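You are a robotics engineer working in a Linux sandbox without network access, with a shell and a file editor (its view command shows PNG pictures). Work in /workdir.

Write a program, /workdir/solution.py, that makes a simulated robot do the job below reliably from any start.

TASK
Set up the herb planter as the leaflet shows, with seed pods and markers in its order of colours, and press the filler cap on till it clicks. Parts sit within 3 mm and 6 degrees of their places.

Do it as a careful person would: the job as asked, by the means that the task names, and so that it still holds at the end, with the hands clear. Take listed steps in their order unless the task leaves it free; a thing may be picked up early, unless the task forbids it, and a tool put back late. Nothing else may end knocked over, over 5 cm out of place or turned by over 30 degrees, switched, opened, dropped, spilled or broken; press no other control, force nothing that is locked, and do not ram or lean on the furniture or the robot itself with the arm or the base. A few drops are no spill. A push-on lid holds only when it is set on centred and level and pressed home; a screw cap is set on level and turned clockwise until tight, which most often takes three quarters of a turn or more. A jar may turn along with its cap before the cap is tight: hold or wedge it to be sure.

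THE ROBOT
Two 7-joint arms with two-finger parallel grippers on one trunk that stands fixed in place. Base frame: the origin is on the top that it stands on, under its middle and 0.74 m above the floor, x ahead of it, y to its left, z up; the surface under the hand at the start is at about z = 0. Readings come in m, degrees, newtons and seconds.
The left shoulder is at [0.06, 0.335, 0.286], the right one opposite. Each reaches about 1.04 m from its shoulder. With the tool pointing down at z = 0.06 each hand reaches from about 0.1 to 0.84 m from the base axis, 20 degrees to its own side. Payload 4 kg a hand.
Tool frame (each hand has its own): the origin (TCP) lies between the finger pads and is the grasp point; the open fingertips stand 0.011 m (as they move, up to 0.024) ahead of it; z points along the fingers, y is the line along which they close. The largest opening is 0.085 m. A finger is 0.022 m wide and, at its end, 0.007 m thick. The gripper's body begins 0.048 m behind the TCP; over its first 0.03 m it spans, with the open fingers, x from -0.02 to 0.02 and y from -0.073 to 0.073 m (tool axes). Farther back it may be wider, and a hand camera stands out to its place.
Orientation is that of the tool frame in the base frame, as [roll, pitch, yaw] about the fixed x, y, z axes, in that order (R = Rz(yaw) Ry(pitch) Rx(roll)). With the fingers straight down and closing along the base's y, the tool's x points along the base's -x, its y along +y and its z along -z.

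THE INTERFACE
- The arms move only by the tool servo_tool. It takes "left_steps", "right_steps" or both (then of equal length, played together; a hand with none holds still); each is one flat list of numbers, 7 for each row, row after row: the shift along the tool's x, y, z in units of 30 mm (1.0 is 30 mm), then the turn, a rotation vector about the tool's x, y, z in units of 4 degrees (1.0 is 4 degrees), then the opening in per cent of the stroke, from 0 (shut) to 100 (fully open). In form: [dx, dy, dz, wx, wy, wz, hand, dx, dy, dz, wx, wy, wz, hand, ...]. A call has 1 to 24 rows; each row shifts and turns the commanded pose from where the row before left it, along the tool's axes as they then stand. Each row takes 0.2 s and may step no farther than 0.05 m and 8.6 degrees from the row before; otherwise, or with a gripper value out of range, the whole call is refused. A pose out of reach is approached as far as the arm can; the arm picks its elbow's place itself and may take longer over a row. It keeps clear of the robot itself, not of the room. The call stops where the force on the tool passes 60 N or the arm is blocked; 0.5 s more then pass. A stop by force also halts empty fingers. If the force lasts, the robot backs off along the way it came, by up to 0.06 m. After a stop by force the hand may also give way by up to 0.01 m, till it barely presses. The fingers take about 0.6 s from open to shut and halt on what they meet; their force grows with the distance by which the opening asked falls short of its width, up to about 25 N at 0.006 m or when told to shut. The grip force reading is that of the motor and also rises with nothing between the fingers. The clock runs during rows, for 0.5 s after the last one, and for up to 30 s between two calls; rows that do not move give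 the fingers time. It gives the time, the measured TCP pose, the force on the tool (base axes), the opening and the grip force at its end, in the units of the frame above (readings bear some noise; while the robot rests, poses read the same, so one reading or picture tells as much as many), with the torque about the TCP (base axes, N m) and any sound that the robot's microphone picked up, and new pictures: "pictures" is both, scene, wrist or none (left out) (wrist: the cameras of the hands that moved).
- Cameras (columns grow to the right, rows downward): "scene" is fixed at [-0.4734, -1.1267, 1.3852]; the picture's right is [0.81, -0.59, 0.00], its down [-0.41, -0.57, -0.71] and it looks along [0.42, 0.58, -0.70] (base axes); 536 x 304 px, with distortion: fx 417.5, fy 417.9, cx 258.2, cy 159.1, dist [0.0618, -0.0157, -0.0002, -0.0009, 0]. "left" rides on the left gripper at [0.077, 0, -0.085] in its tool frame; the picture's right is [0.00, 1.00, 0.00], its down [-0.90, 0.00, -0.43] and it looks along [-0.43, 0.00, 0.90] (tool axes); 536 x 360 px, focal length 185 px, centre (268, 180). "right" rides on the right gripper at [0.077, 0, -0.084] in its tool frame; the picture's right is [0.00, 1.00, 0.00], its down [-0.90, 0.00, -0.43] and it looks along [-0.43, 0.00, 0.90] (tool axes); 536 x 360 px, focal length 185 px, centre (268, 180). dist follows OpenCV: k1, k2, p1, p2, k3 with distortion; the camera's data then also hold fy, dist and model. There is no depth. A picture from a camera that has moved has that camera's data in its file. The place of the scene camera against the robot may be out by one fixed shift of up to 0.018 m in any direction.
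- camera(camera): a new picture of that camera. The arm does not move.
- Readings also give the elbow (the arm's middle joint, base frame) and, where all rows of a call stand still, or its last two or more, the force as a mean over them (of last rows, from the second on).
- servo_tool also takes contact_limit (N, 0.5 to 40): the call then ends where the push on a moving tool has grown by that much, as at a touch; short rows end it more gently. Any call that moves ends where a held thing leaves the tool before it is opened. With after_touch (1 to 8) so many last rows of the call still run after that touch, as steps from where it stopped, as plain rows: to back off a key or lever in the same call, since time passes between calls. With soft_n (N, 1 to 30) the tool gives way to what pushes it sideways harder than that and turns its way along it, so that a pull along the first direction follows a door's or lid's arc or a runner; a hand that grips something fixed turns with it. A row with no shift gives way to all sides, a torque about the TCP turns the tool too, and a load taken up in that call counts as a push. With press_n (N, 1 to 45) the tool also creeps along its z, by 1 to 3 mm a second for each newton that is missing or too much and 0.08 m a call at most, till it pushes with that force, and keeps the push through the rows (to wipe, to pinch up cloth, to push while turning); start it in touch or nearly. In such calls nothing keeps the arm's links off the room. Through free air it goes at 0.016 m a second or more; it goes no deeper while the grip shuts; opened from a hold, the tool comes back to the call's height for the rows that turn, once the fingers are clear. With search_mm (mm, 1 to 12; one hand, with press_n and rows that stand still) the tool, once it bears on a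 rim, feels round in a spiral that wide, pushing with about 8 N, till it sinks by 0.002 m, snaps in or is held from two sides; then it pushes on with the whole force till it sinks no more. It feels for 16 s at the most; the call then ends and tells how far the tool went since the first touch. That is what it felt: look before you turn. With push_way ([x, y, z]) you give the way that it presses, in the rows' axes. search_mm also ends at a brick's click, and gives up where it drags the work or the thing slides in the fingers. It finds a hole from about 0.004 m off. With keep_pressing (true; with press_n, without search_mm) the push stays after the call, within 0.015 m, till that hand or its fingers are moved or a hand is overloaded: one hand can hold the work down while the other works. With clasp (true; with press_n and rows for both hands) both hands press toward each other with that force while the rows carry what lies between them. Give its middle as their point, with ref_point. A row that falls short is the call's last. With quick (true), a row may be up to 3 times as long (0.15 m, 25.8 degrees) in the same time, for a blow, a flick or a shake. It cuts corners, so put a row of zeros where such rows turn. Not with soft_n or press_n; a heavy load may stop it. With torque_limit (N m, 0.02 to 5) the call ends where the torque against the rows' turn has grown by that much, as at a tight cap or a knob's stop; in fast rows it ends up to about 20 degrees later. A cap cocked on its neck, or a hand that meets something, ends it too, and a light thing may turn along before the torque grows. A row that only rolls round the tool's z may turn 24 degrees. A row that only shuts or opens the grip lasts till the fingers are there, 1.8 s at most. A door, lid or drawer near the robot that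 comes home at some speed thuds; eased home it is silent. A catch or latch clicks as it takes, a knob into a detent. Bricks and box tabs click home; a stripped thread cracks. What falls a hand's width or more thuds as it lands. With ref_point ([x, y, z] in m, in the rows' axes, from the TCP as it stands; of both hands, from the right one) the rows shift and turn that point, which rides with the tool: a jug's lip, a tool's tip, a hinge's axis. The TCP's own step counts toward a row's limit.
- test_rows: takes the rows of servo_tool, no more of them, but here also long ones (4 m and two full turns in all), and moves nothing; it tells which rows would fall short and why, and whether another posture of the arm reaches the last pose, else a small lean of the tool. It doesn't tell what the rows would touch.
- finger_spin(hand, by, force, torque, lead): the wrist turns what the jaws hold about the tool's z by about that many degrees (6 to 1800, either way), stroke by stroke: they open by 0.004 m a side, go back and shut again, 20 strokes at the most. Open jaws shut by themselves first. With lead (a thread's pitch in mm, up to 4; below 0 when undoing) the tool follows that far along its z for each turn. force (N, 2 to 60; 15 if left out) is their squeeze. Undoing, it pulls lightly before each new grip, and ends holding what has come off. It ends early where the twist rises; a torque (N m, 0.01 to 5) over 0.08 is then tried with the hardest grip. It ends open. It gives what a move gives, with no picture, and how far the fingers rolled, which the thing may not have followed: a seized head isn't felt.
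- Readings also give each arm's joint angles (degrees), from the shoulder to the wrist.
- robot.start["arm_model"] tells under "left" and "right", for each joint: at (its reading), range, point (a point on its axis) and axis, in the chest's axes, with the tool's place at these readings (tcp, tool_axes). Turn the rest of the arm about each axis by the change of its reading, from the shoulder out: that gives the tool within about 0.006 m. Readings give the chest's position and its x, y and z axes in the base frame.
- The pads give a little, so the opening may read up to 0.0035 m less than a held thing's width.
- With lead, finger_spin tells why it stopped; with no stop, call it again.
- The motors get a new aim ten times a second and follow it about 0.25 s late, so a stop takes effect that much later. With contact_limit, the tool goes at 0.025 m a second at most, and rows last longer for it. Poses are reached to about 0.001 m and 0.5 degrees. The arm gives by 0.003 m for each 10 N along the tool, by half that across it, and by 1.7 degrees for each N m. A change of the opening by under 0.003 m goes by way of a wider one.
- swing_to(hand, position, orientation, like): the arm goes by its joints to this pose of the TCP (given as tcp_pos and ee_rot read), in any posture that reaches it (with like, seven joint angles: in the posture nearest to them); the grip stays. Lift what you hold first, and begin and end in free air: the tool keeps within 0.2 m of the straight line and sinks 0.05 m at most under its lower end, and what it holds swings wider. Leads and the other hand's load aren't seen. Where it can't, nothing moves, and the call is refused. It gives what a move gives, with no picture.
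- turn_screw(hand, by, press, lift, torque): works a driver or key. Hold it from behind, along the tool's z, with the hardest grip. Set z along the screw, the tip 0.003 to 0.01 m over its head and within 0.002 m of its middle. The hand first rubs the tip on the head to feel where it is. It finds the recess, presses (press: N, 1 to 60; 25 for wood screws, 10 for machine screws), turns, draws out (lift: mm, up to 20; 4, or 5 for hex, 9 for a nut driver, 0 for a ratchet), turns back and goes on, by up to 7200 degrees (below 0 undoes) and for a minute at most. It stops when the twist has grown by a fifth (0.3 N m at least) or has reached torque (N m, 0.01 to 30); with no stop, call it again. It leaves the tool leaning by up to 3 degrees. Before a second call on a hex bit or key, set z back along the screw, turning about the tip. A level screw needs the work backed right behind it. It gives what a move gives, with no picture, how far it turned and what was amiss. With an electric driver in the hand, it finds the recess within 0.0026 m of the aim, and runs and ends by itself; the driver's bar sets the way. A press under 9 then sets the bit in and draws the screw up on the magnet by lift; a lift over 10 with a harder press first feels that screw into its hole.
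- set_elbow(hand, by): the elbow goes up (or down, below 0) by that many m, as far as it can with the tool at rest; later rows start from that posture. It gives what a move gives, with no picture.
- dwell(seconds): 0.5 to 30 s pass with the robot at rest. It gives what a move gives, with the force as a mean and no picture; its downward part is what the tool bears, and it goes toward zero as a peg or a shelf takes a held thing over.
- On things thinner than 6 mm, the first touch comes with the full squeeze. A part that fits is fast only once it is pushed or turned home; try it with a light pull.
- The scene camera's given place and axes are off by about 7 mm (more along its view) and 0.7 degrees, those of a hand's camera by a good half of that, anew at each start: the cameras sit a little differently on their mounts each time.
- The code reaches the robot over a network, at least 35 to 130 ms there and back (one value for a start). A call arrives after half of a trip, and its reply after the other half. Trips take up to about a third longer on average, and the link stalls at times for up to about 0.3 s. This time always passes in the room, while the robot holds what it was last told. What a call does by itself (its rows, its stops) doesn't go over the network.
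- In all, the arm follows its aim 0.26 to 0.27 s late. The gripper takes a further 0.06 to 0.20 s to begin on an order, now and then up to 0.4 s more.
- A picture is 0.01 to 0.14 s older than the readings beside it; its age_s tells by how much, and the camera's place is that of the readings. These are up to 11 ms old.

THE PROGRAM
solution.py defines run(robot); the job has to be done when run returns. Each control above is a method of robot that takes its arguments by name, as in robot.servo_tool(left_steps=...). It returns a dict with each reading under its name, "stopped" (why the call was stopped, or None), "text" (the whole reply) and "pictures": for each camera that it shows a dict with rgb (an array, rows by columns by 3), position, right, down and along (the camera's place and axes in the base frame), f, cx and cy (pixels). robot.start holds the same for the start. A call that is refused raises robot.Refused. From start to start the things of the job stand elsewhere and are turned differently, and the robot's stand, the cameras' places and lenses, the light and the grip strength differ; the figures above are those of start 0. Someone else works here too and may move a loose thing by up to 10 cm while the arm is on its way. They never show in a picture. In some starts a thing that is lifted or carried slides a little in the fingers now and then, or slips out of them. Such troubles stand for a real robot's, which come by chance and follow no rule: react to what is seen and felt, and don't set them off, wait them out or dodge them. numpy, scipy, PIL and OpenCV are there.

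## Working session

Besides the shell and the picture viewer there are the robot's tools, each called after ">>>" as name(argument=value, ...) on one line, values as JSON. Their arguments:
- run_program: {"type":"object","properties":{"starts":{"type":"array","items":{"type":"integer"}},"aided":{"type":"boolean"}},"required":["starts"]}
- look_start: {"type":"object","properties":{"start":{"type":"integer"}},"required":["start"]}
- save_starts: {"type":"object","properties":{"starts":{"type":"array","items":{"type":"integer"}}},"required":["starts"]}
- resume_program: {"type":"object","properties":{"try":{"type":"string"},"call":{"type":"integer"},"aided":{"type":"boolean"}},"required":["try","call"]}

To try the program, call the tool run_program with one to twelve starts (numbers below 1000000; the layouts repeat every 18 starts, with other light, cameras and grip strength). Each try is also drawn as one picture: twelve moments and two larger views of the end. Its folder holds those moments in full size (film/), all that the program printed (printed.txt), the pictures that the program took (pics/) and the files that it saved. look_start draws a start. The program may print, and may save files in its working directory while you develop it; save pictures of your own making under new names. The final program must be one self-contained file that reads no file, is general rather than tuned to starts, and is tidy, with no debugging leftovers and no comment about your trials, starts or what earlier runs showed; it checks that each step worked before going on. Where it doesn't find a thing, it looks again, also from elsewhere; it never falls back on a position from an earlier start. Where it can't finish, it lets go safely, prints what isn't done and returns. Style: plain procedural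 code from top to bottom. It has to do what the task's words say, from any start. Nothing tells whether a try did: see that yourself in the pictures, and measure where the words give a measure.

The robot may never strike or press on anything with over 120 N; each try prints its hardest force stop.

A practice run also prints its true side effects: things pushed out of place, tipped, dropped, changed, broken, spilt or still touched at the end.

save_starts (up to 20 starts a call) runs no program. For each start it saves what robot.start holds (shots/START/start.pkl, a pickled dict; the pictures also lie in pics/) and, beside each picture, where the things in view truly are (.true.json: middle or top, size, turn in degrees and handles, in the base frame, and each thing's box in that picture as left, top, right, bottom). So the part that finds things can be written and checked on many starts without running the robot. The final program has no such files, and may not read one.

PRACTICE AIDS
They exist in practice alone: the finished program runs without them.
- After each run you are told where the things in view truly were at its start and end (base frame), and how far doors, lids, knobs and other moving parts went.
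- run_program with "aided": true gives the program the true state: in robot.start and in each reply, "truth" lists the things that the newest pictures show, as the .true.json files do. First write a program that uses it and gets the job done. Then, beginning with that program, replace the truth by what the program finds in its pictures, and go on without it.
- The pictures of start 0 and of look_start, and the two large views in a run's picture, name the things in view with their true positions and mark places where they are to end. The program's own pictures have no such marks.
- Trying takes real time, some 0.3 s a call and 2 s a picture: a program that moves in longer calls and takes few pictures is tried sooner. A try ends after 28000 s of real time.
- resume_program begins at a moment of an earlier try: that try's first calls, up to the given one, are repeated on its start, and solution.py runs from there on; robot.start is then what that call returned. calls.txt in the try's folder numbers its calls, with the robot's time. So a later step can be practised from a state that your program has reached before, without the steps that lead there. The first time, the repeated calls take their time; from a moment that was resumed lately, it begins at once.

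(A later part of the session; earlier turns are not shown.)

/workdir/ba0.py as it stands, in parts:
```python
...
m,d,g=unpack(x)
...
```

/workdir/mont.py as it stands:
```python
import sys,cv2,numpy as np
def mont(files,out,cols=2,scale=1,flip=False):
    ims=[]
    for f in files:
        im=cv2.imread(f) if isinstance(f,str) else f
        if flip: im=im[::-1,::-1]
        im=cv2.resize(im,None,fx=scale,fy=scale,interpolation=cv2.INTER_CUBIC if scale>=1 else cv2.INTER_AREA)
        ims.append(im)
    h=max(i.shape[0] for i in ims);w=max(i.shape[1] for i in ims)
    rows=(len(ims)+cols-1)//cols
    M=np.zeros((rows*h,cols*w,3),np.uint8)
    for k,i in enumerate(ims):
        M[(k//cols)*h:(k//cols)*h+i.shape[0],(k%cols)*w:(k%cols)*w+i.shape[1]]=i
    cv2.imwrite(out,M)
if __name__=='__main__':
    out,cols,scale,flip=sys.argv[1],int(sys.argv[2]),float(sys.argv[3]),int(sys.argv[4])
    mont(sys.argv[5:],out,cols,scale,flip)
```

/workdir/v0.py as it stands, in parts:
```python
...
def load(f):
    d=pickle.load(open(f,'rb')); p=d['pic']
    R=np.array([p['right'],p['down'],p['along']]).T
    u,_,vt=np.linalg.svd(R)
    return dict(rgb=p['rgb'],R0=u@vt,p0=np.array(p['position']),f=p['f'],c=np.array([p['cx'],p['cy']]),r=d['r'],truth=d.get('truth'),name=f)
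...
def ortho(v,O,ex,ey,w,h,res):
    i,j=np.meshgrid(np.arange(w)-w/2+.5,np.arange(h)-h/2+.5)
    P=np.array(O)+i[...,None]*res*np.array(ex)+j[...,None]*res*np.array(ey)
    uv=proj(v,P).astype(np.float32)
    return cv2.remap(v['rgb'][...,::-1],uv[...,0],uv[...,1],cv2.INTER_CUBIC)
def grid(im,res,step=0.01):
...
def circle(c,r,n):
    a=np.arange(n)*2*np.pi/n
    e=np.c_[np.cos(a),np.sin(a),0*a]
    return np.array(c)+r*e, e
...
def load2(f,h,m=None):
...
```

```bash
cd /workdir && python3 - <<'E'
from mont import *
import pickle
ims=[]
for n in ['R_done_cup','R_over_pod','R_done_pod']:
    d=pickle.load(open('runs/009_start0/%s.pkl'%n,'rb'));ims.append(d['pic']['rgb'][::-1,::-1,::-1].copy())
    print(n,d['r']['right_tcp_pos'],d['r']['right_ee_rot'])
for n in ['07_138s','08_162s']:
    ims.append(cv2.imread('runs/009_start0/film/%s.png'%n))
mont(ims,'tmp/m.png',2,1.4)
d=pickle.load(open('runs/009_start0/R_done_dome.pkl','rb'))
for x in d['truth']:print(x)
d=pickle.load(open('runs/009_start0/R_end4.pkl','rb'))
for x in d['truth']:print(x)
E
```

```text
R_done_cup [0.32, 0.0837, 0.1698] [180.0, 0.0, 90.1]
R_over_pod [0.3206, 0.0863, 0.1799] [180.0, -0.2, 89.9]
R_done_pod [0.3187, 0.0841, 0.1691] [180.0, -0.2, 89.9]
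{'name': 'planter deck', 'centre': [0.316, -0.023, 0.077], 'size': [0.28, 0.11, 0.033], 'yaw': -90.0, 'tilt': 0, 'foot_top_z': [0.06, 0.093]}
{'name': 'pod cup', 'centre': [0.108, -0.499, 0.03], 'size': [0.049, 0.049, 0.059], 'yaw': 29.0, 'tilt': 0, 'foot_top_z': [0.0, 0.059]}
{'name': 'basil seed pod', 'centre': [0.251, -0.384, 0.024], 'size': [0.035, 0.035, 0.068], 'yaw': 109.0, 'tilt': 83, 'foot_top_z': [-0.004, 0.053]}
{'name': 'sprouting dome', 'centre': [0.241, -0.445, 0.028], 'size': [0.048, 0.048, 0.04], 'yaw': -80.0, 'tilt': 0, 'foot_top_z': [0.008, 0.048]}
{'name': 'basil marker', 'centre': [0.277, 0.084, 0.087], 'size': [0.032, 0.004, 0.043], 'yaw': -90.0, 'tilt': 0, 'foot_top_z': [0.065, 0.108]}
{'name': 'pod cup', 'centre': [0.046, -0.214, 0.03], 'size': [0.049, 0.049, 0.059], 'yaw': -127.0, 'tilt': 0, 'foot_top_z': [0.0, 0.059]}
{'name': 'chive seed pod', 'centre': [0.281, -0.21, 0.042], 'size': [0.035, 0.035, 0.068], 'yaw': 79.0, 'tilt': 0, 'foot_top_z': [0.008, 0.076]}
{'name': 'sprouting dome', 'centre': [0.545, -0.317, 0.02], 'size': [0.048, 0.048, 0.04], 'yaw': -100.0, 'tilt': 0, 'foot_top_z': [0.0, 0.04]}
{'name': 'chive marker', 'centre': [0.409, 0.32, 0.03], 'size': [0.032, 0.004, 0.043], 'yaw': -91.0, 'tilt': 0, 'foot_top_z': [0.008, 0.051]}
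{'name': 'pod cup', 'centre': [0.321, 0.086, 0.049], 'size': [0.049, 0.049, 0.059], 'yaw': 138.0, 'tilt': 0, 'foot_top_z': [0.019, 0.078]}
{'name': 'dill seed pod', 'centre': [0.162, -0.141, 0.034], 'size': [0.035, 0.035, 0.068], 'yaw': 136.0, 'tilt': 0, 'foot_top_z': [0.0, 0.068]}
{'name': 'sprouting dome', 'centre': [0.321, 0.086, 0.088], 'size': [0.048, 0.048, 0.04], 'yaw': 16.0, 'tilt': 0, 'foot_top_z': [0.068, 0.108]}
{'name': 'pod cup', 'centre': [0.327, -0.27, 0.038], 'size': [0.049, 0.049, 0.059], 'yaw': -96.0, 'tilt': 0, 'foot_top_z': [0.008, 0.067]}
{'name': 'thyme seed pod', 'centre': [0.432, -0.135, 0.034], 'size': [0.035, 0.035, 0.068], 'yaw': -42.0, 'tilt': 0, 'foot_top_z': [0.0, 0.068]}
{'name': 'sprouting dome', 'centre': [0.405, -0.265, 0.028], 'size': [0.048, 0.048, 0.04], 'yaw': -116.0, 'tilt': 0, 'foot_top_z': [0.008, 0.048]}
{'name': 'thyme marker', 'centre': [0.339, 0.321, 0.03], 'size': [0.032, 0.004, 0.043], 'yaw': -91.0, 'tilt': 0, 'foot_top_z': [0.008, 0.051]}
{'name': 'planter deck', 'centre': [0.316, -0.023, 0.077], 'size': [0.28, 0.11, 0.033], 'yaw': -90.0, 'tilt': 0, 'foot_top_z': [0.06, 0.093]}
{'name': 'pod cup', 'centre': [0.108, -0.499, 0.03], 'size': [0.049, 0.049, 0.059], 'yaw': 29.0, 'tilt': 0, 'foot_top_z': [0.0, 0.059]}
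{'name': 'basil seed pod', 'centre': [0.251, -0.384, 0.024], 'size': [0.035, 0.035, 0.068], 'yaw': 109.0, 'tilt': 83, 'foot_top_z': [-0.004, 0.053]}
{'name': 'sprouting dome', 'centre': [0.241, -0.445, 0.028], 'size': [0.048, 0.048, 0.04], 'yaw': -80.0, 'tilt': 0, 'foot_top_z': [0.008, 0.048]}
{'name': 'basil marker', 'centre': [0.277, 0.084, 0.087], 'size': [0.032, 0.004, 0.043], 'yaw': -90.0, 'tilt': 0, 'foot_top_z': [0.065, 0.108]}
{'name': 'pod cup', 'centre': [0.046, -0.214, 0.03], 'size': [0.049, 0.049, 0.059], 'yaw': -127.0, 'tilt': 0, 'foot_top_z': [0.0, 0.059]}
{'name': 'chive seed pod', 'centre': [0.281, -0.21, 0.042], 'size': [0.035, 0.035, 0.068], 'yaw': 79.0, 'tilt': 0, 'foot_top_z': [0.008, 0.076]}
{'name': 'sprouting dome', 'centre': [0.545, -0.317, 0.02], 'size': [0.048, 0.048, 0.04], 'yaw': -100.0, 'tilt': 0, 'foot_top_z': [0.0, 0.04]}
{'name': 'pod cup', 'centre': [0.321, 0.086, 0.049], 'size': [0.049, 0.049, 0.059], 'yaw': 138.0, 'tilt': 0, 'foot_top_z': [0.019, 0.078]}
{'name': 'dill seed pod', 'centre': [0.162, -0.141, 0.034], 'size': [0.035, 0.035, 0.068], 'yaw': 136.0, 'tilt': 0, 'foot_top_z': [0.0, 0.068]}
{'name': 'sprouting dome', 'centre': [0.321, 0.086, 0.088], 'size': [0.048, 0.048, 0.04], 'yaw': 16.0, 'tilt': 0, 'foot_top_z': [0.068, 0.108]}
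{'name': 'pod cup', 'centre': [0.327, -0.27, 0.038], 'size': [0.049, 0.049, 0.059], 'yaw': -96.0, 'tilt': 0, 'foot_top_z': [0.008, 0.067]}
{'name': 'thyme seed pod', 'centre': [0.432, -0.135, 0.034], 'size': [0.035, 0.035, 0.068], 'yaw': -42.0, 'tilt': 0, 'foot_top_z': [0.0, 0.068]}
{'name': 'sprouting dome', 'centre': [0.405, -0.265, 0.028], 'size': [0.048, 0.048, 0.04], 'yaw': -116.0, 'tilt': 0, 'foot_top_z': [0.008, 0.048]}
{'name': 'float gauge', 'centre': [0.356, 0.051, 0.056], 'size': [0.022, 0.022, 0.081], 'yaw': 110.0, 'tilt': 0, 'foot_top_z': [0.015, 0.096]}
{'name': 'filler cap', 'centre': [0.354, -0.098, 0.07], 'size': [0.028, 0.028, 0.021], 'yaw': -167.0, 'tilt': 0, 'foot_top_z': [0.059, 0.08]}
```

View /workdir/tmp/m.png

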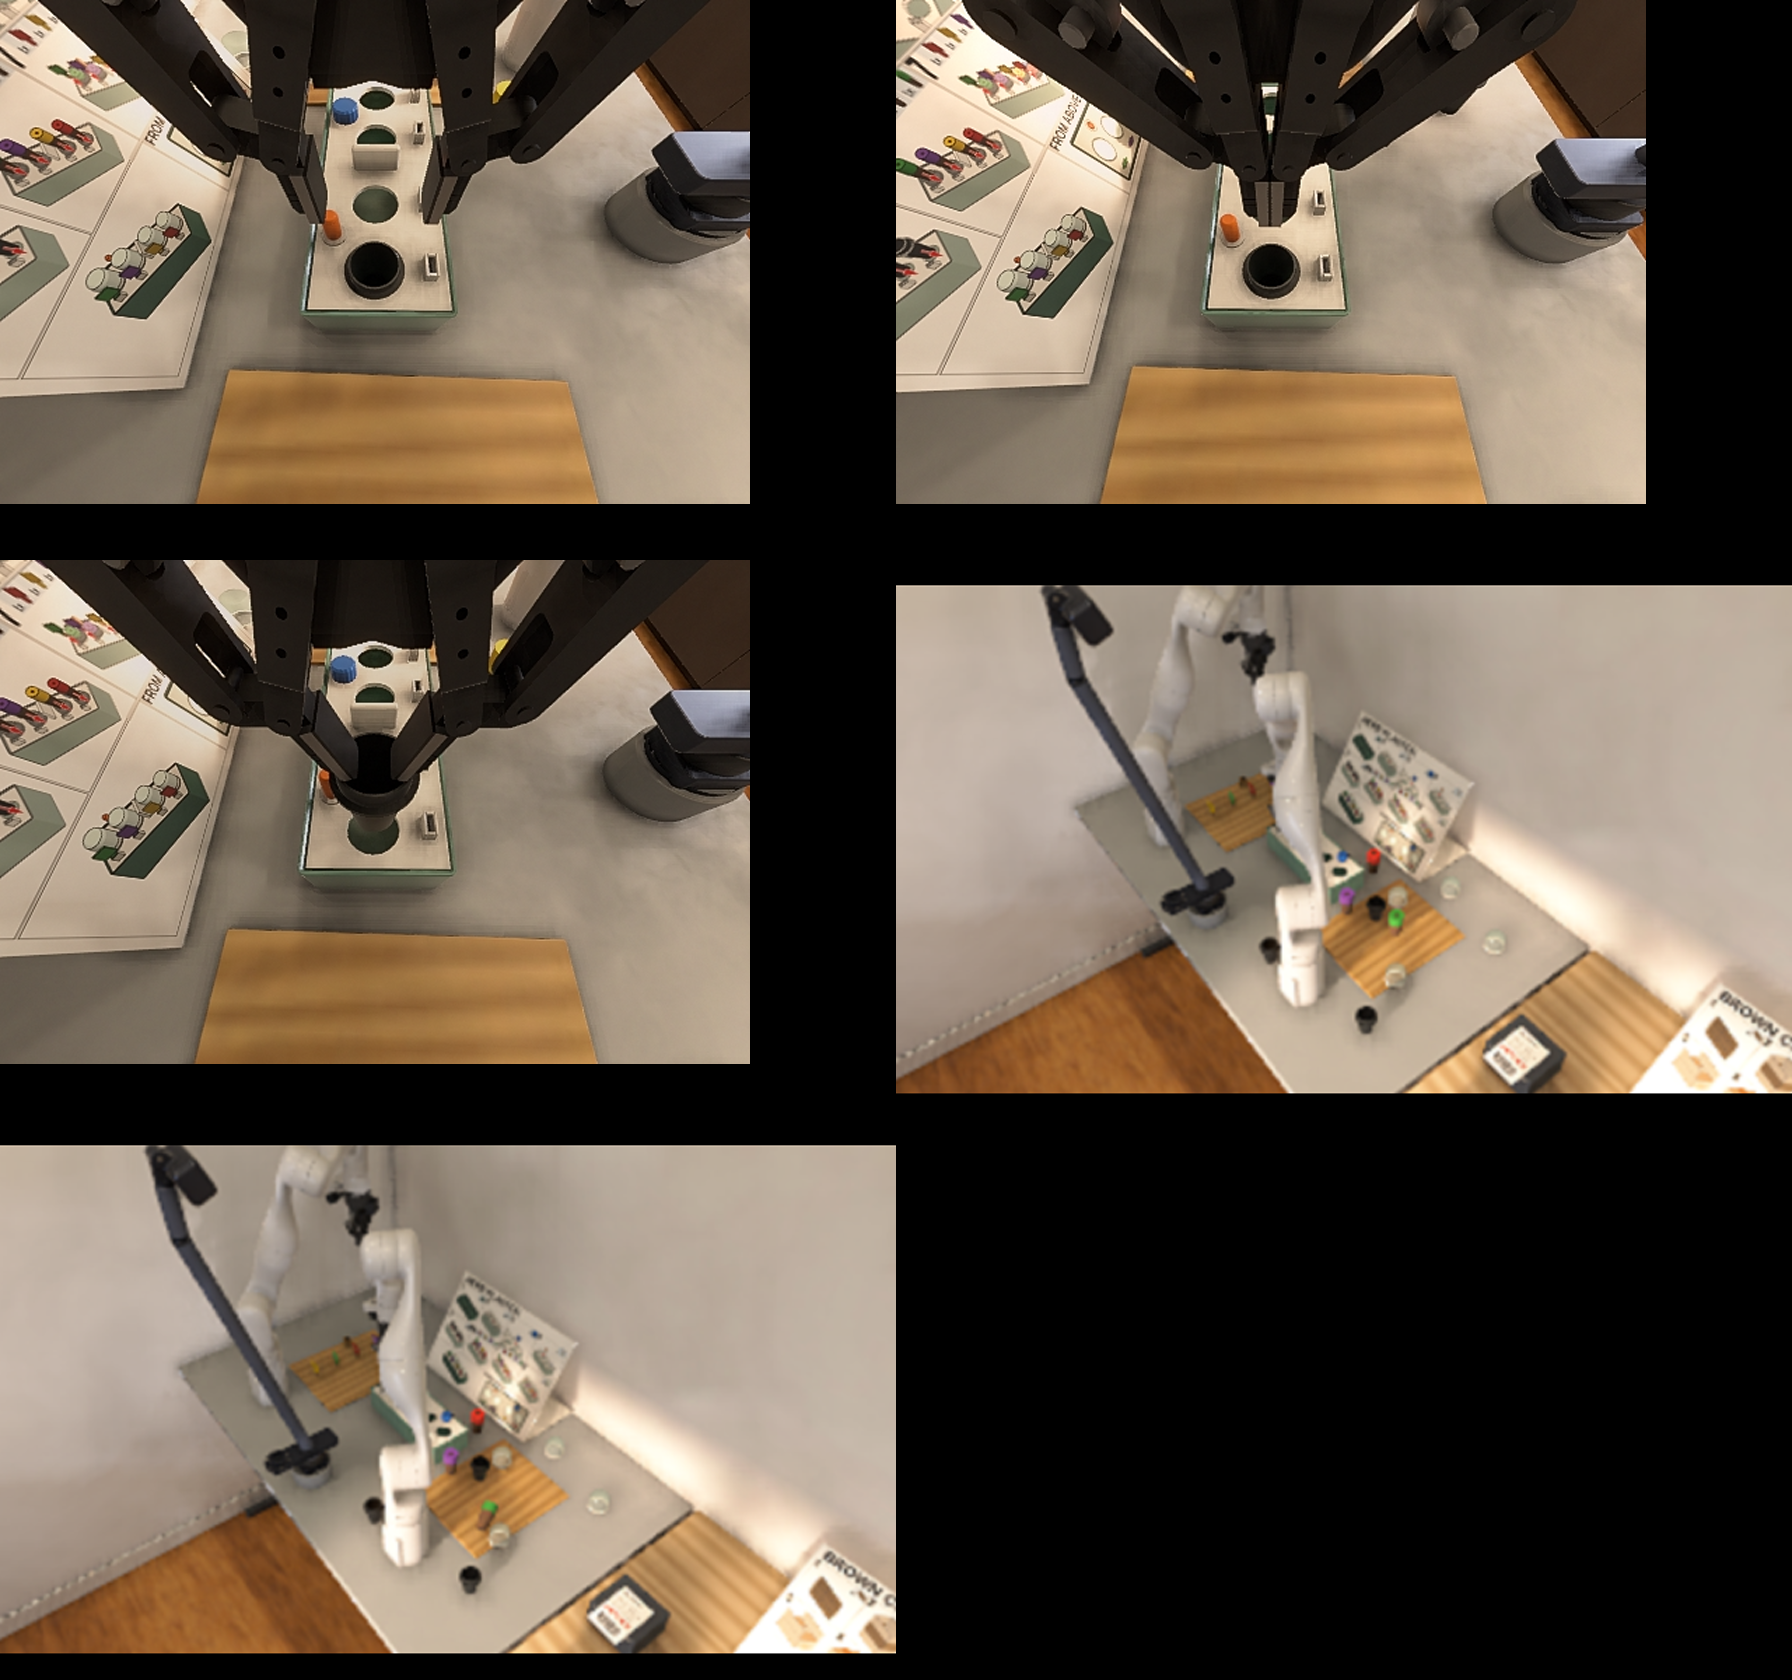

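```bash
cd /workdir && python3 - <<'E'
from mont import *
import pickle
ims=[]
for n in ['L_side0','L_side1','L_side2','R_hold_marker','R_over_marker','R_done_marker']:
    d=pickle.load(open('runs/009_start0/%s.pkl'%n,'rb'));ims.append(d['pic']['rgb'][::-1,::-1,::-1].copy())
mont(ims,'tmp/m.png',2,1.6)
ims=[]
for n in ['L_hold_deck','L_over_deck','L_done_deck','L_over_cap','L_over_gauge','R_over_cup','R_over_dome','R_done_dome']:
    d=pickle.load(open('runs/009_start0/%s.pkl'%n,'rb'));ims.append(d['pic']['rgb'][::-1,::-1,::-1].copy())
mont(ims,'tmp/m2.png',2,1.4)
E
```

```text
(no output)
```

View /workdir/tmp/m.png

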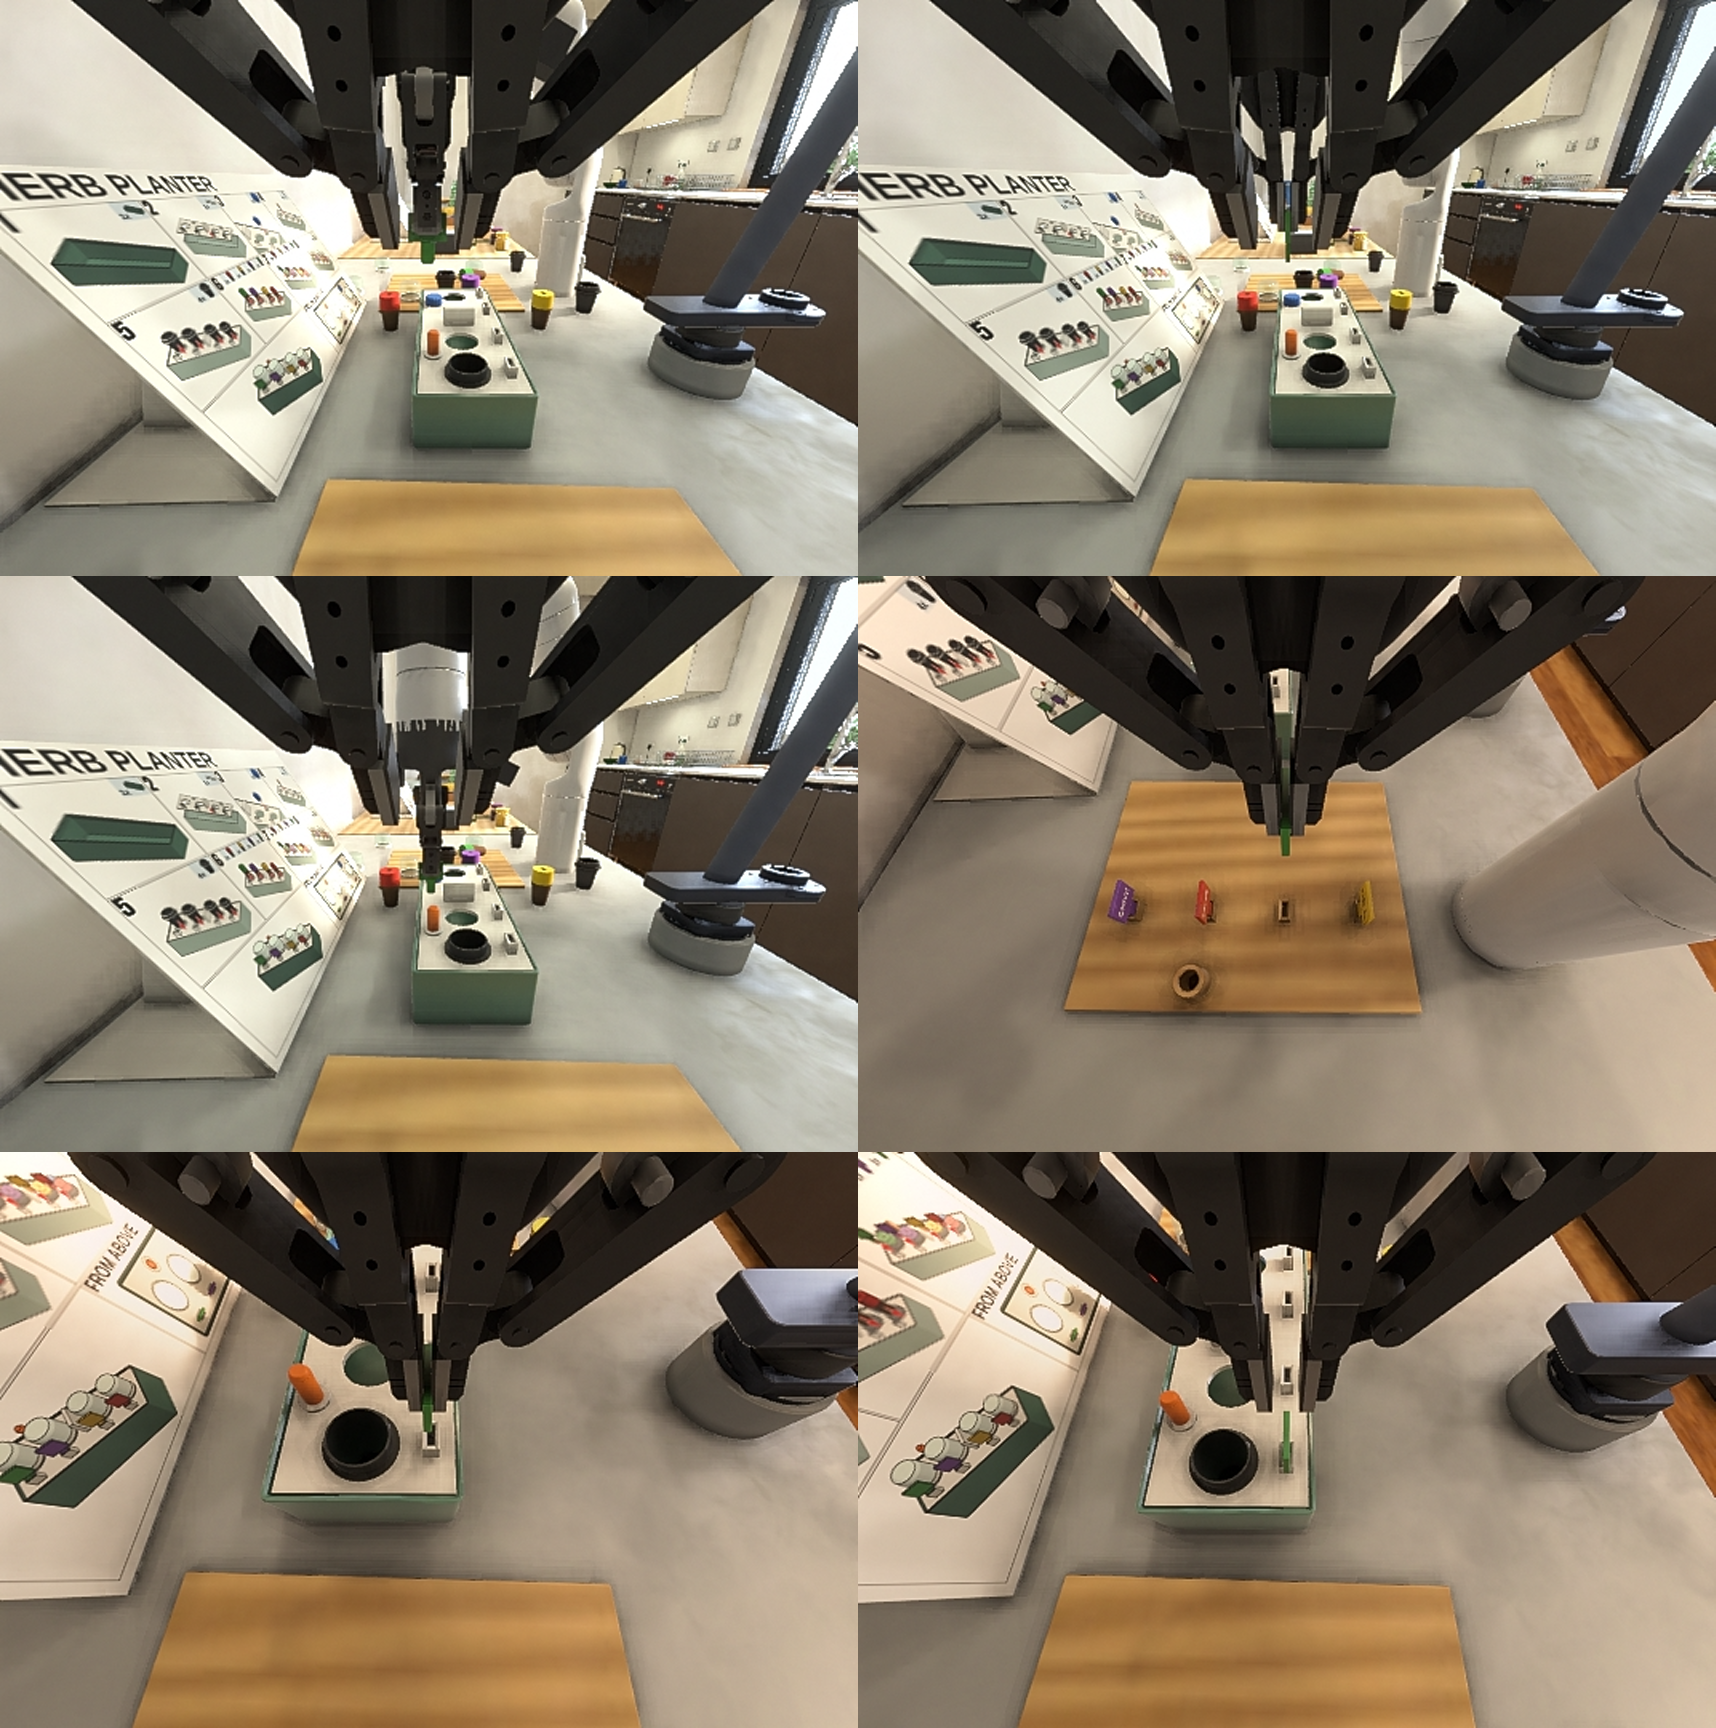

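View /workdir/tmp/m2.png

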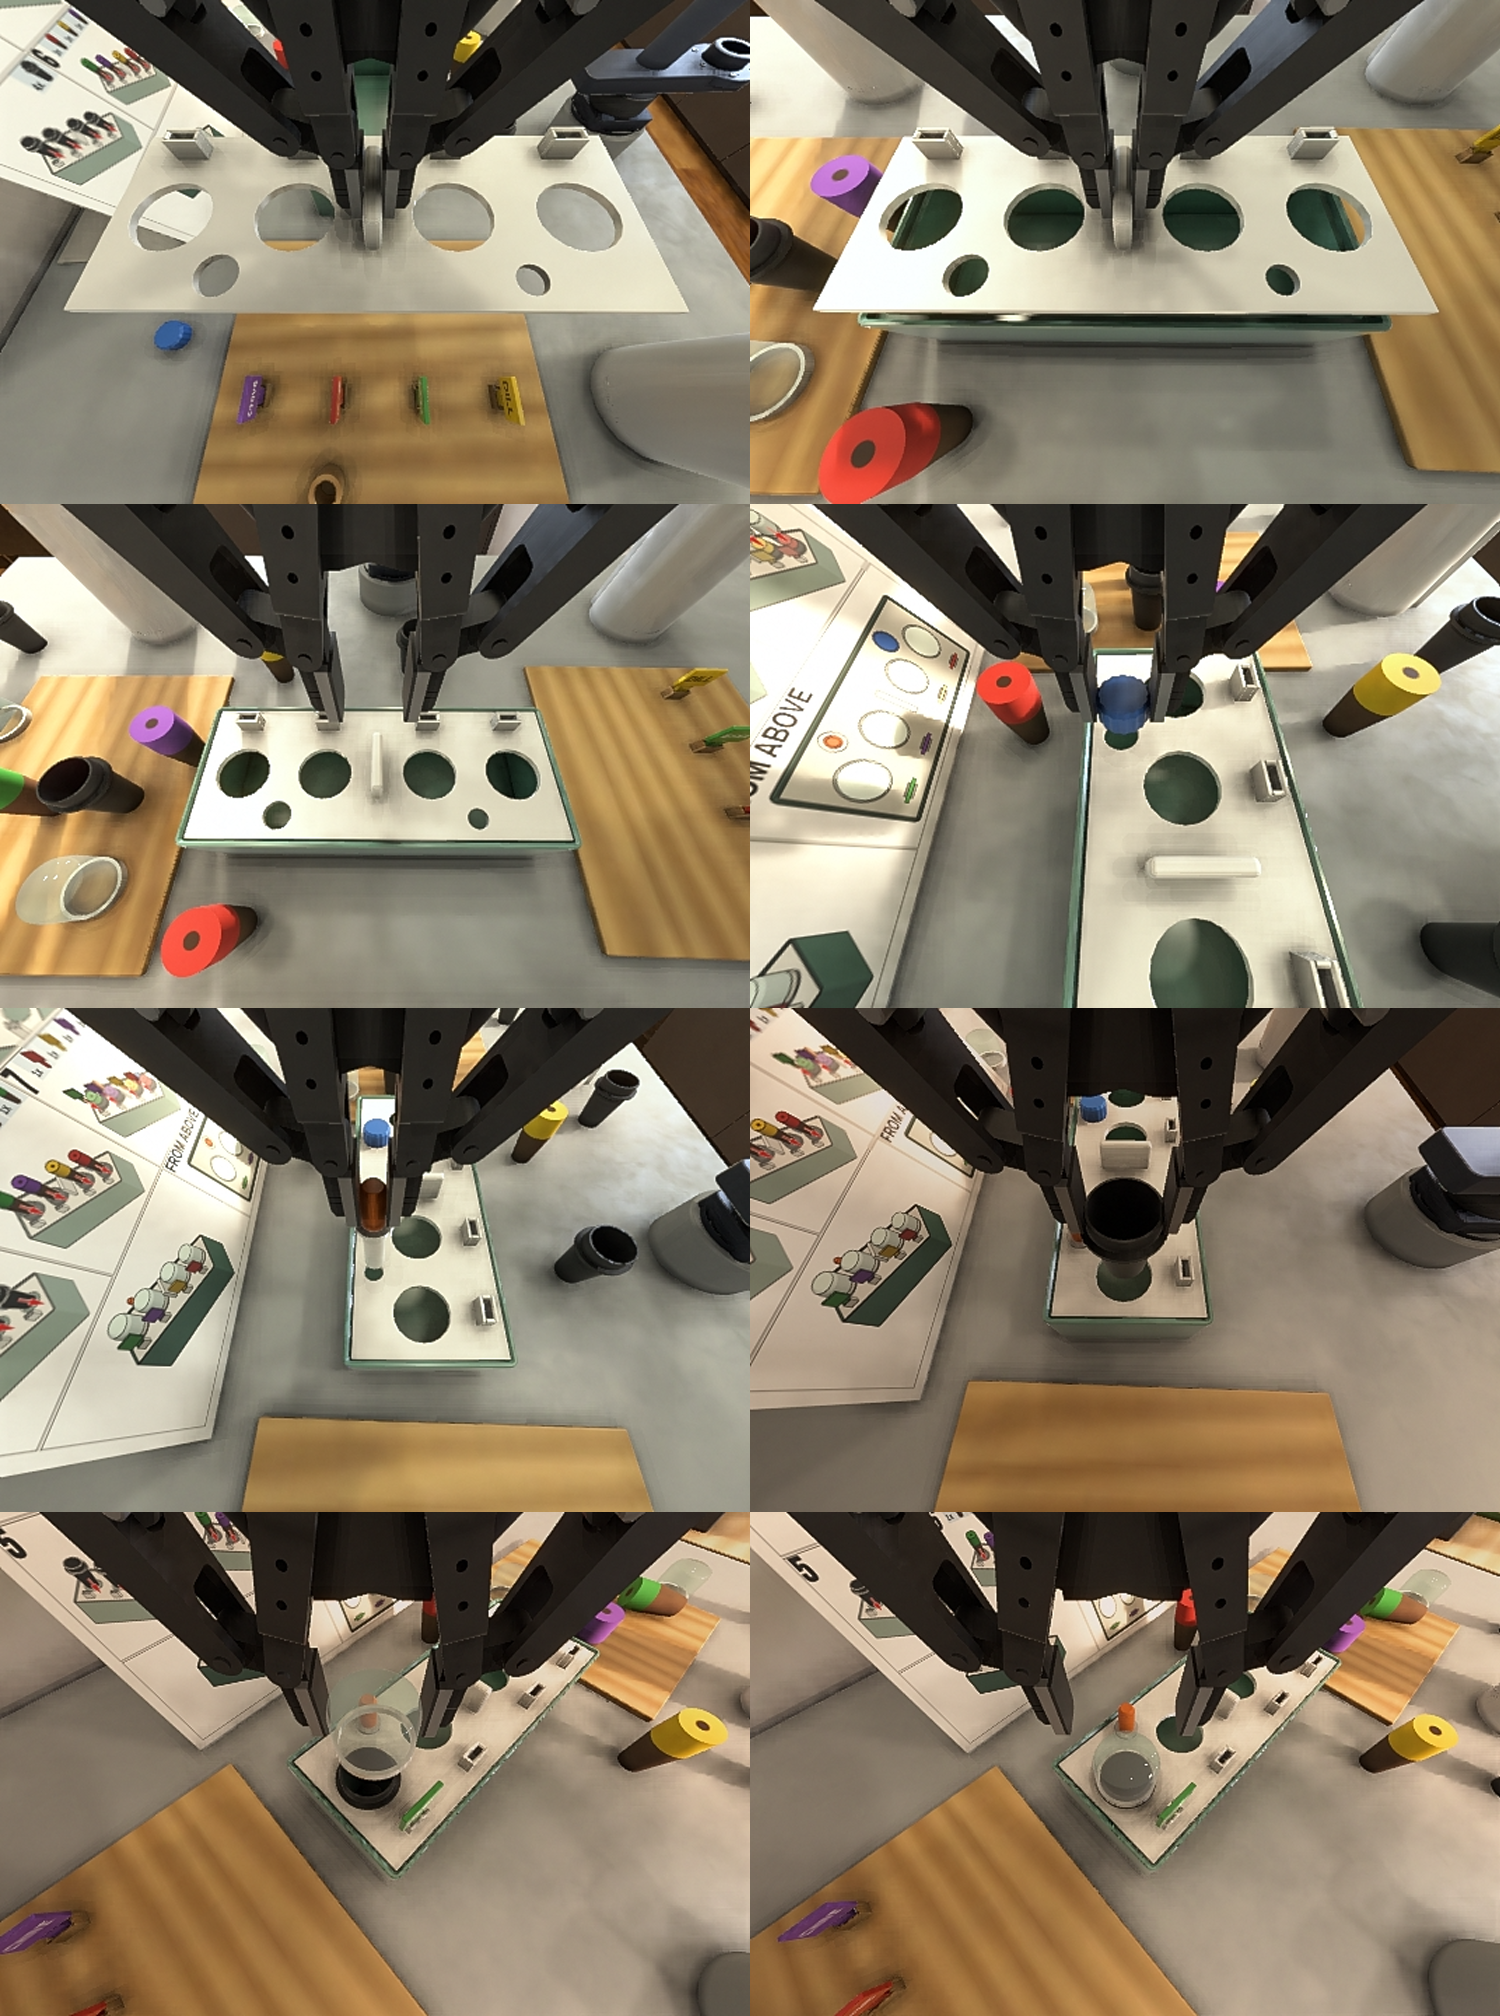

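```bash
cd /workdir && cat crops.py ba0.py && python3 - <<'E'
from v0 import *
from mont import mont
ims=[]
for n in ['L_side0','L_side2']:
    v=load2('runs/009_start0/%s.pkl'%n,'left')
    p=np.array(v['r']['right_tcp_pos']);R=Rot.from_euler('xyz',v['r']['right_ee_rot'],degrees=True).as_matrix()
    im=ortho(v,p+R@[0,0,-0.1],-R[:,0],R[:,2],700,700,0.0004)
    im=np.clip((im/255.)**0.55*255,0,255).astype(np.uint8)
    ims.append(grid(im,0.0004))
mont(ims,'tmp/m.png',2,1)
E
```

```text
from v0 import *
from mont import mont
T={'cap':[0.508,0.266,0.011],'gauge':[0.336,0.494,0.041],'mark':[0.409,0.32,0.03],'pod':[0.432,-0.135,0.034],'dome':[0.504,-0.511,0.02],'cup':[0.149,0.023,0.03],'tank':[0.365,0.11,0.06]}
def virt(v,T,size=0.11,n=440):
    a=np.array(T)-v['p'];d=np.linalg.norm(a);a/=d
    r=np.cross(a,[0,0,1]);r/=np.linalg.norm(r);dn=np.cross(a,r)
    w=dict(p=v['p'],R=np.array([r,dn,a]).T,f=n*d/size,c=np.array([n/2,n/2]))
    im=ortho(v,T,r,dn,n,n,size/n)
    return im,w
if __name__=='__main__':
    ims=[]
    for f in sorted(glob.glob('runs/005_start0/*.pkl')):
        n=f.split('/')[-1][:-4];v=load2(f,'left' if n[0]=='L' else 'right')
        im,w=virt(v,T[n[2:-1]]);cv2.putText(im,n+' el %.0f'%np.degrees(np.arcsin(-w['R'][2,2])),(5,15),0,0.5,(255,0,255));ims.append(im)
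    mont(ims,'tmp/a.png',4,1)
from v0 import *
import sys
def model(g):
    g=g/1000
    parts=[rect([0,0,0],g[0],g[1],0.006)];parts[0]=(parts[0][0],-parts[0][1])
    for x in(-g[3],-g[2],g[2],g[3]): parts.append(circle([x,g[4],0],g[5],32))
    parts.append(circle([g[6],g[7],0],g[8],16));parts.append(circle([g[9],g[10],0],g[11],20))
    return parts
g0=np.array([140,55,42,108,4,21,-75,40,8,75,38,10.5])
P0=[len(p[0]) for p in model(g0)]
def pts(g):
    gg=g/1000
    P,N=rect([0,0,0],0.14,0.055,0.006);P=P*[gg[0]/0.14,gg[1]/0.055,1]
    parts=[(P,-N)]+model(g)[1:]
    return np.vstack([p[0] for p in parts]),np.vstack([p[1] for p in parts])
src=sys.argv[1]; extra=int(sys.argv[2])
V=[load(f) for f in sorted(glob.glob('runs/004_start0/?_deck*.pkl'))]
for v in V:
    v['h']=0 if '/L_' in v['name'] else 1
    v['img']=cv2.GaussianBlur(v['rgb'][...,2].astype(np.float32),(0,0),0.6)
    if src=='tcp':
        h=['left','right'][v['h']]
        R=Rot.from_euler('xyz',v['r'][h+'_ee_rot'],degrees=True).as_matrix()
        v['p0']=v['r'][h+'_tcp_pos']+R@[0.077,0,-0.085]
        a=np.radians(25.5);v['R0']=R@np.array([[0,1,0],[-np.cos(a),0,-np.sin(a)],[-np.sin(a),0,np.cos(a)]]).T
nm=6+extra
def unpack(x):
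    m=[x[:nm]/1000,x[nm:2*nm]/1000];d=x[2*nm:2*nm+12].reshape(2,6)/1000
    return m,d,x[2*nm+12:]
x=np.r_[np.zeros(2*nm),302,226,12,0,0,-17,302,226,12,0,0,-17,g0]
for L in(8,6,4,2,1.5,1.5):
    m,d,g=unpack(x);P,N=pts(g);obs=[]
    for v in V:
        dd=d[v['h']];Rd=Rot.from_rotvec(dd[3:]).as_matrix();W=P@Rd.T+dd[:3]
        c=cam(v,m[v['h']]);uv,n=normals(c,W,N@Rd.T,Rd[:,2]);e,s=search(v['img'],uv,n,L)
        hm=handmask(v['rgb'])[np.clip(uv[:,1],0,359).astype(int),np.clip(uv[:,0],0,535).astype(int)]
        ok=(s>10)&(hm==0);obs.append((ok,uv+e[:,None]*n,n))
    def res(x,split=False):
        m,d,g=unpack(x);P,N=pts(g);o=[]
        for v,(ok,q,n) in zip(V,obs):
            dd=d[v['h']];W=P@Rot.from_rotvec(dd[3:]).as_matrix().T+dd[:3]
            o.append(((proj(cam(v,m[v['h']]),W)-q)*n).sum(1)[ok])
        if split:return o
        return np.concatenate(o+[(g-g0)*(1 if L>3 else 0.01)])
    x=least_squares(res,x,loss='cauchy',f_scale=max(0.3,L/5)).x
m,d,g=unpack(x)
print('mount mm/mrad',m[0]*1000,m[1]*1000,'\ndeck',d*1000,'\ng',g)
print(np.array([np.median(np.abs(o)) for o in res(x,True)]))
pickle.dump((m,d,g),open(f'tmp/ba_{src}_{extra}.pkl','wb'))
```

View /workdir/tmp/m.png

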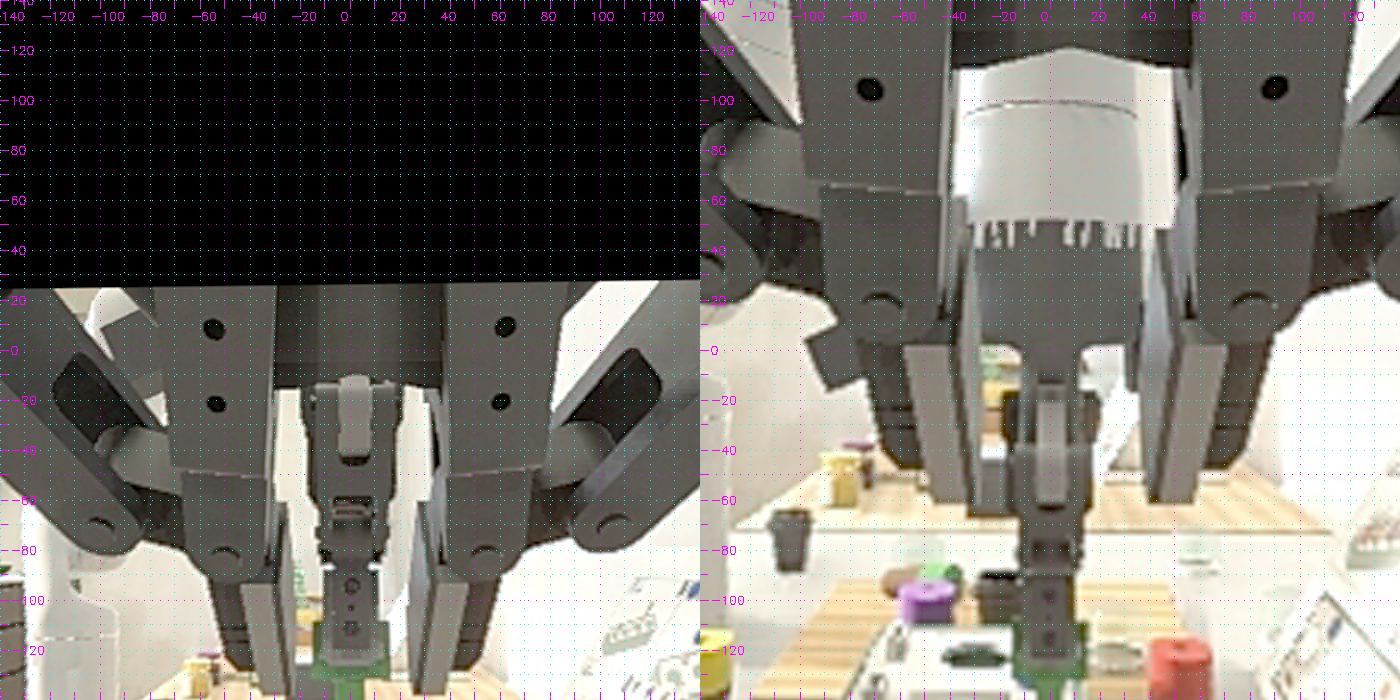

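```bash
cd /workdir
python3 - <<'E'
import pickle,json,glob,numpy as np,cv2
S=900;im=np.full((720,1500,3),255,np.uint8)
def px(x,y):return int(750-y*S),int(640-x*S*0.9)
col={'pod cup':(0,0,0),'sprouting dome':(160,160,160),'filler cap':(255,0,0),'float gauge':(0,128,255),'planter deck':(255,0,255)}
ALL={}
for k in range(18):
    s=pickle.load(open(f'shots/{k}/start.pkl','rb'))
    T={}
    for f in glob.glob(f'shots/{k}/pics/*.true.json'):
        j=json.load(open(f))
        j=j if isinstance(j,list) else j.get('things',j)
        for t in j:T[(t['name'],tuple(t.get('centre') or t.get('middle') or t.get('top')))]=t
    ALL[k]=T
    print(k,np.round(s['left_tcp_pos'],2),np.round(s['left_ee_rot']),np.round(s['left_elbow'],2),np.round(s['right_tcp_pos'],2),np.round(s['right_ee_rot']),len(T),s['left_joint angles'][6],s['right_joint angles'][6])
    for (n,c),t in T.items():
        cc=col.get(n,(0,160,0) if 'seed' in n else (0,0,255))
        cv2.circle(im,px(*c[:2]),4,cc,-1);cv2.putText(im,str(k),px(c[0],c[1]-0.005),0,0.33,cc)
for y in(-.33,.33):cv2.circle(im,px(0.06,y),41,(200,200,0),1);cv2.circle(im,px(0.06,y),230,(200,200,0),1)
for x in np.arange(0,0.8,0.1):cv2.putText(im,'%.1f'%x,(0,px(x,0)[1]),0,0.4,(0,0,0))
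for y in np.arange(-0.8,0.81,0.1):cv2.putText(im,'%.1f'%y,(px(0,y)[0],715),0,0.4,(0,0,0))
cv2.imwrite('tmp/m.png',im)
print(list(ALL[9].values())[0])
E
```

```text
0 [0.39 0.51 0.32] [ 180.    0. -180.] [0.13 0.34 0.7 ] [0.38 0.02 0.32] [-180.    0. -180.] 16 -145.9 133.3
1 [0.52 0.35 0.3 ] [180.   0. 180.] [0.23 0.24 0.66] [ 0.37 -0.04  0.33] [ 180.    0. -180.] 16 -158.2 134.8
2 [0.51 0.39 0.31] [180.   0. 180.] [0.22 0.27 0.67] [ 0.38 -0.01  0.34] [-180.    0. -180.] 16 -156.7 134.5
3 [0.4  0.37 0.36] [180.   0. 180.] [0.09 0.33 0.71] [ 0.45 -0.07  0.29] [ 180.    0. -180.] 16 -170.5 139.8
4 [0.48 0.38 0.28] [180.   0. 180.] [0.23 0.19 0.64] [0.38 0.01 0.31] [-180.    0. -180.] 16 -141.5 133.7
5 [0.49 0.39 0.26] [-180.    0. -180.] [0.22 0.28 0.68] [ 0.45 -0.07  0.29] [180.   0. 180.] 16 -158.5 140.8
6 [0.42 0.34 0.27] [-180.    0. -180.] [0.16 0.19 0.67] [ 0.37 -0.05  0.3 ] [-180.    0.  180.] 16 -148.6 135.9
7 [0.41 0.36 0.3 ] [-180.    0. -180.] [0.11 0.32 0.7 ] [ 0.38 -0.02  0.26] [ 180.    0. -180.] 16 -170.8 134.4
8 [0.5  0.35 0.26] [-180.    0. -180.] [0.25 0.18 0.64] [ 0.45 -0.09  0.28] [ 180.    0. -180.] 16 -145.7 137.0
9 [0.38 0.39 0.34] [-180.    0.  180.] [0.07 0.33 0.71] [0.38 0.01 0.33] [180.   0. 180.] 16 -168.7 134.8
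10 [0.48 0.53 0.26] [-180.    0. -180.] [0.25 0.34 0.66] [0.38 0.01 0.32] [-180.    0. -180.] 16 -139.2 133.4
11 [0.4  0.36 0.36] [-180.    0.  180.] [0.12 0.23 0.69] [ 0.37 -0.05  0.33] [-180.    0. -180.] 16 -154.7 134.9
12 [0.47 0.37 0.3 ] [-180.    0.  180.] [0.19 0.25 0.68] [ 0.45 -0.11  0.28] [180.   0. 180.] 16 -156.8 138.2
13 [0.41 0.46 0.33] [-180.    0. -180.] [0.13 0.33 0.7 ] [0.37 0.03 0.36] [-180.    0. -180.] 16 -153.9 132.8
14 [0.42 0.49 0.34] [-180.    0. -180.] [0.17 0.31 0.69] [0.37 0.06 0.33] [ 180.    0. -180.] 16 -143.2 129.7
15 [0.35 0.42 0.35] [-180.    0.  180.] [0.05 0.33 0.7 ] [0.38 0.02 0.26] [-180.    0.  180.] 16 -163.0 131.9
16 [0.51 0.36 0.29] [-180.    0. -180.] [0.23 0.25 0.66] [ 0.38 -0.02  0.3 ] [ 180.    0. -180.] 16 -158.0 134.7
17 [0.39 0.53 0.3 ] [-180.    0.  180.] [0.15 0.35 0.7 ] [0.37 0.07 0.35] [ 180.    0. -180.] 16 -142.1 127.8
{'name': 'planter deck', 'centre': [0.367, 0.125, 0.025], 'size': [0.28, 0.11, 0.033], 'yaw': 0.0, 'tilt': 0, 'foot_top_z': [0.008, 0.041], 'box': [94, 46, 184, 182]}
```

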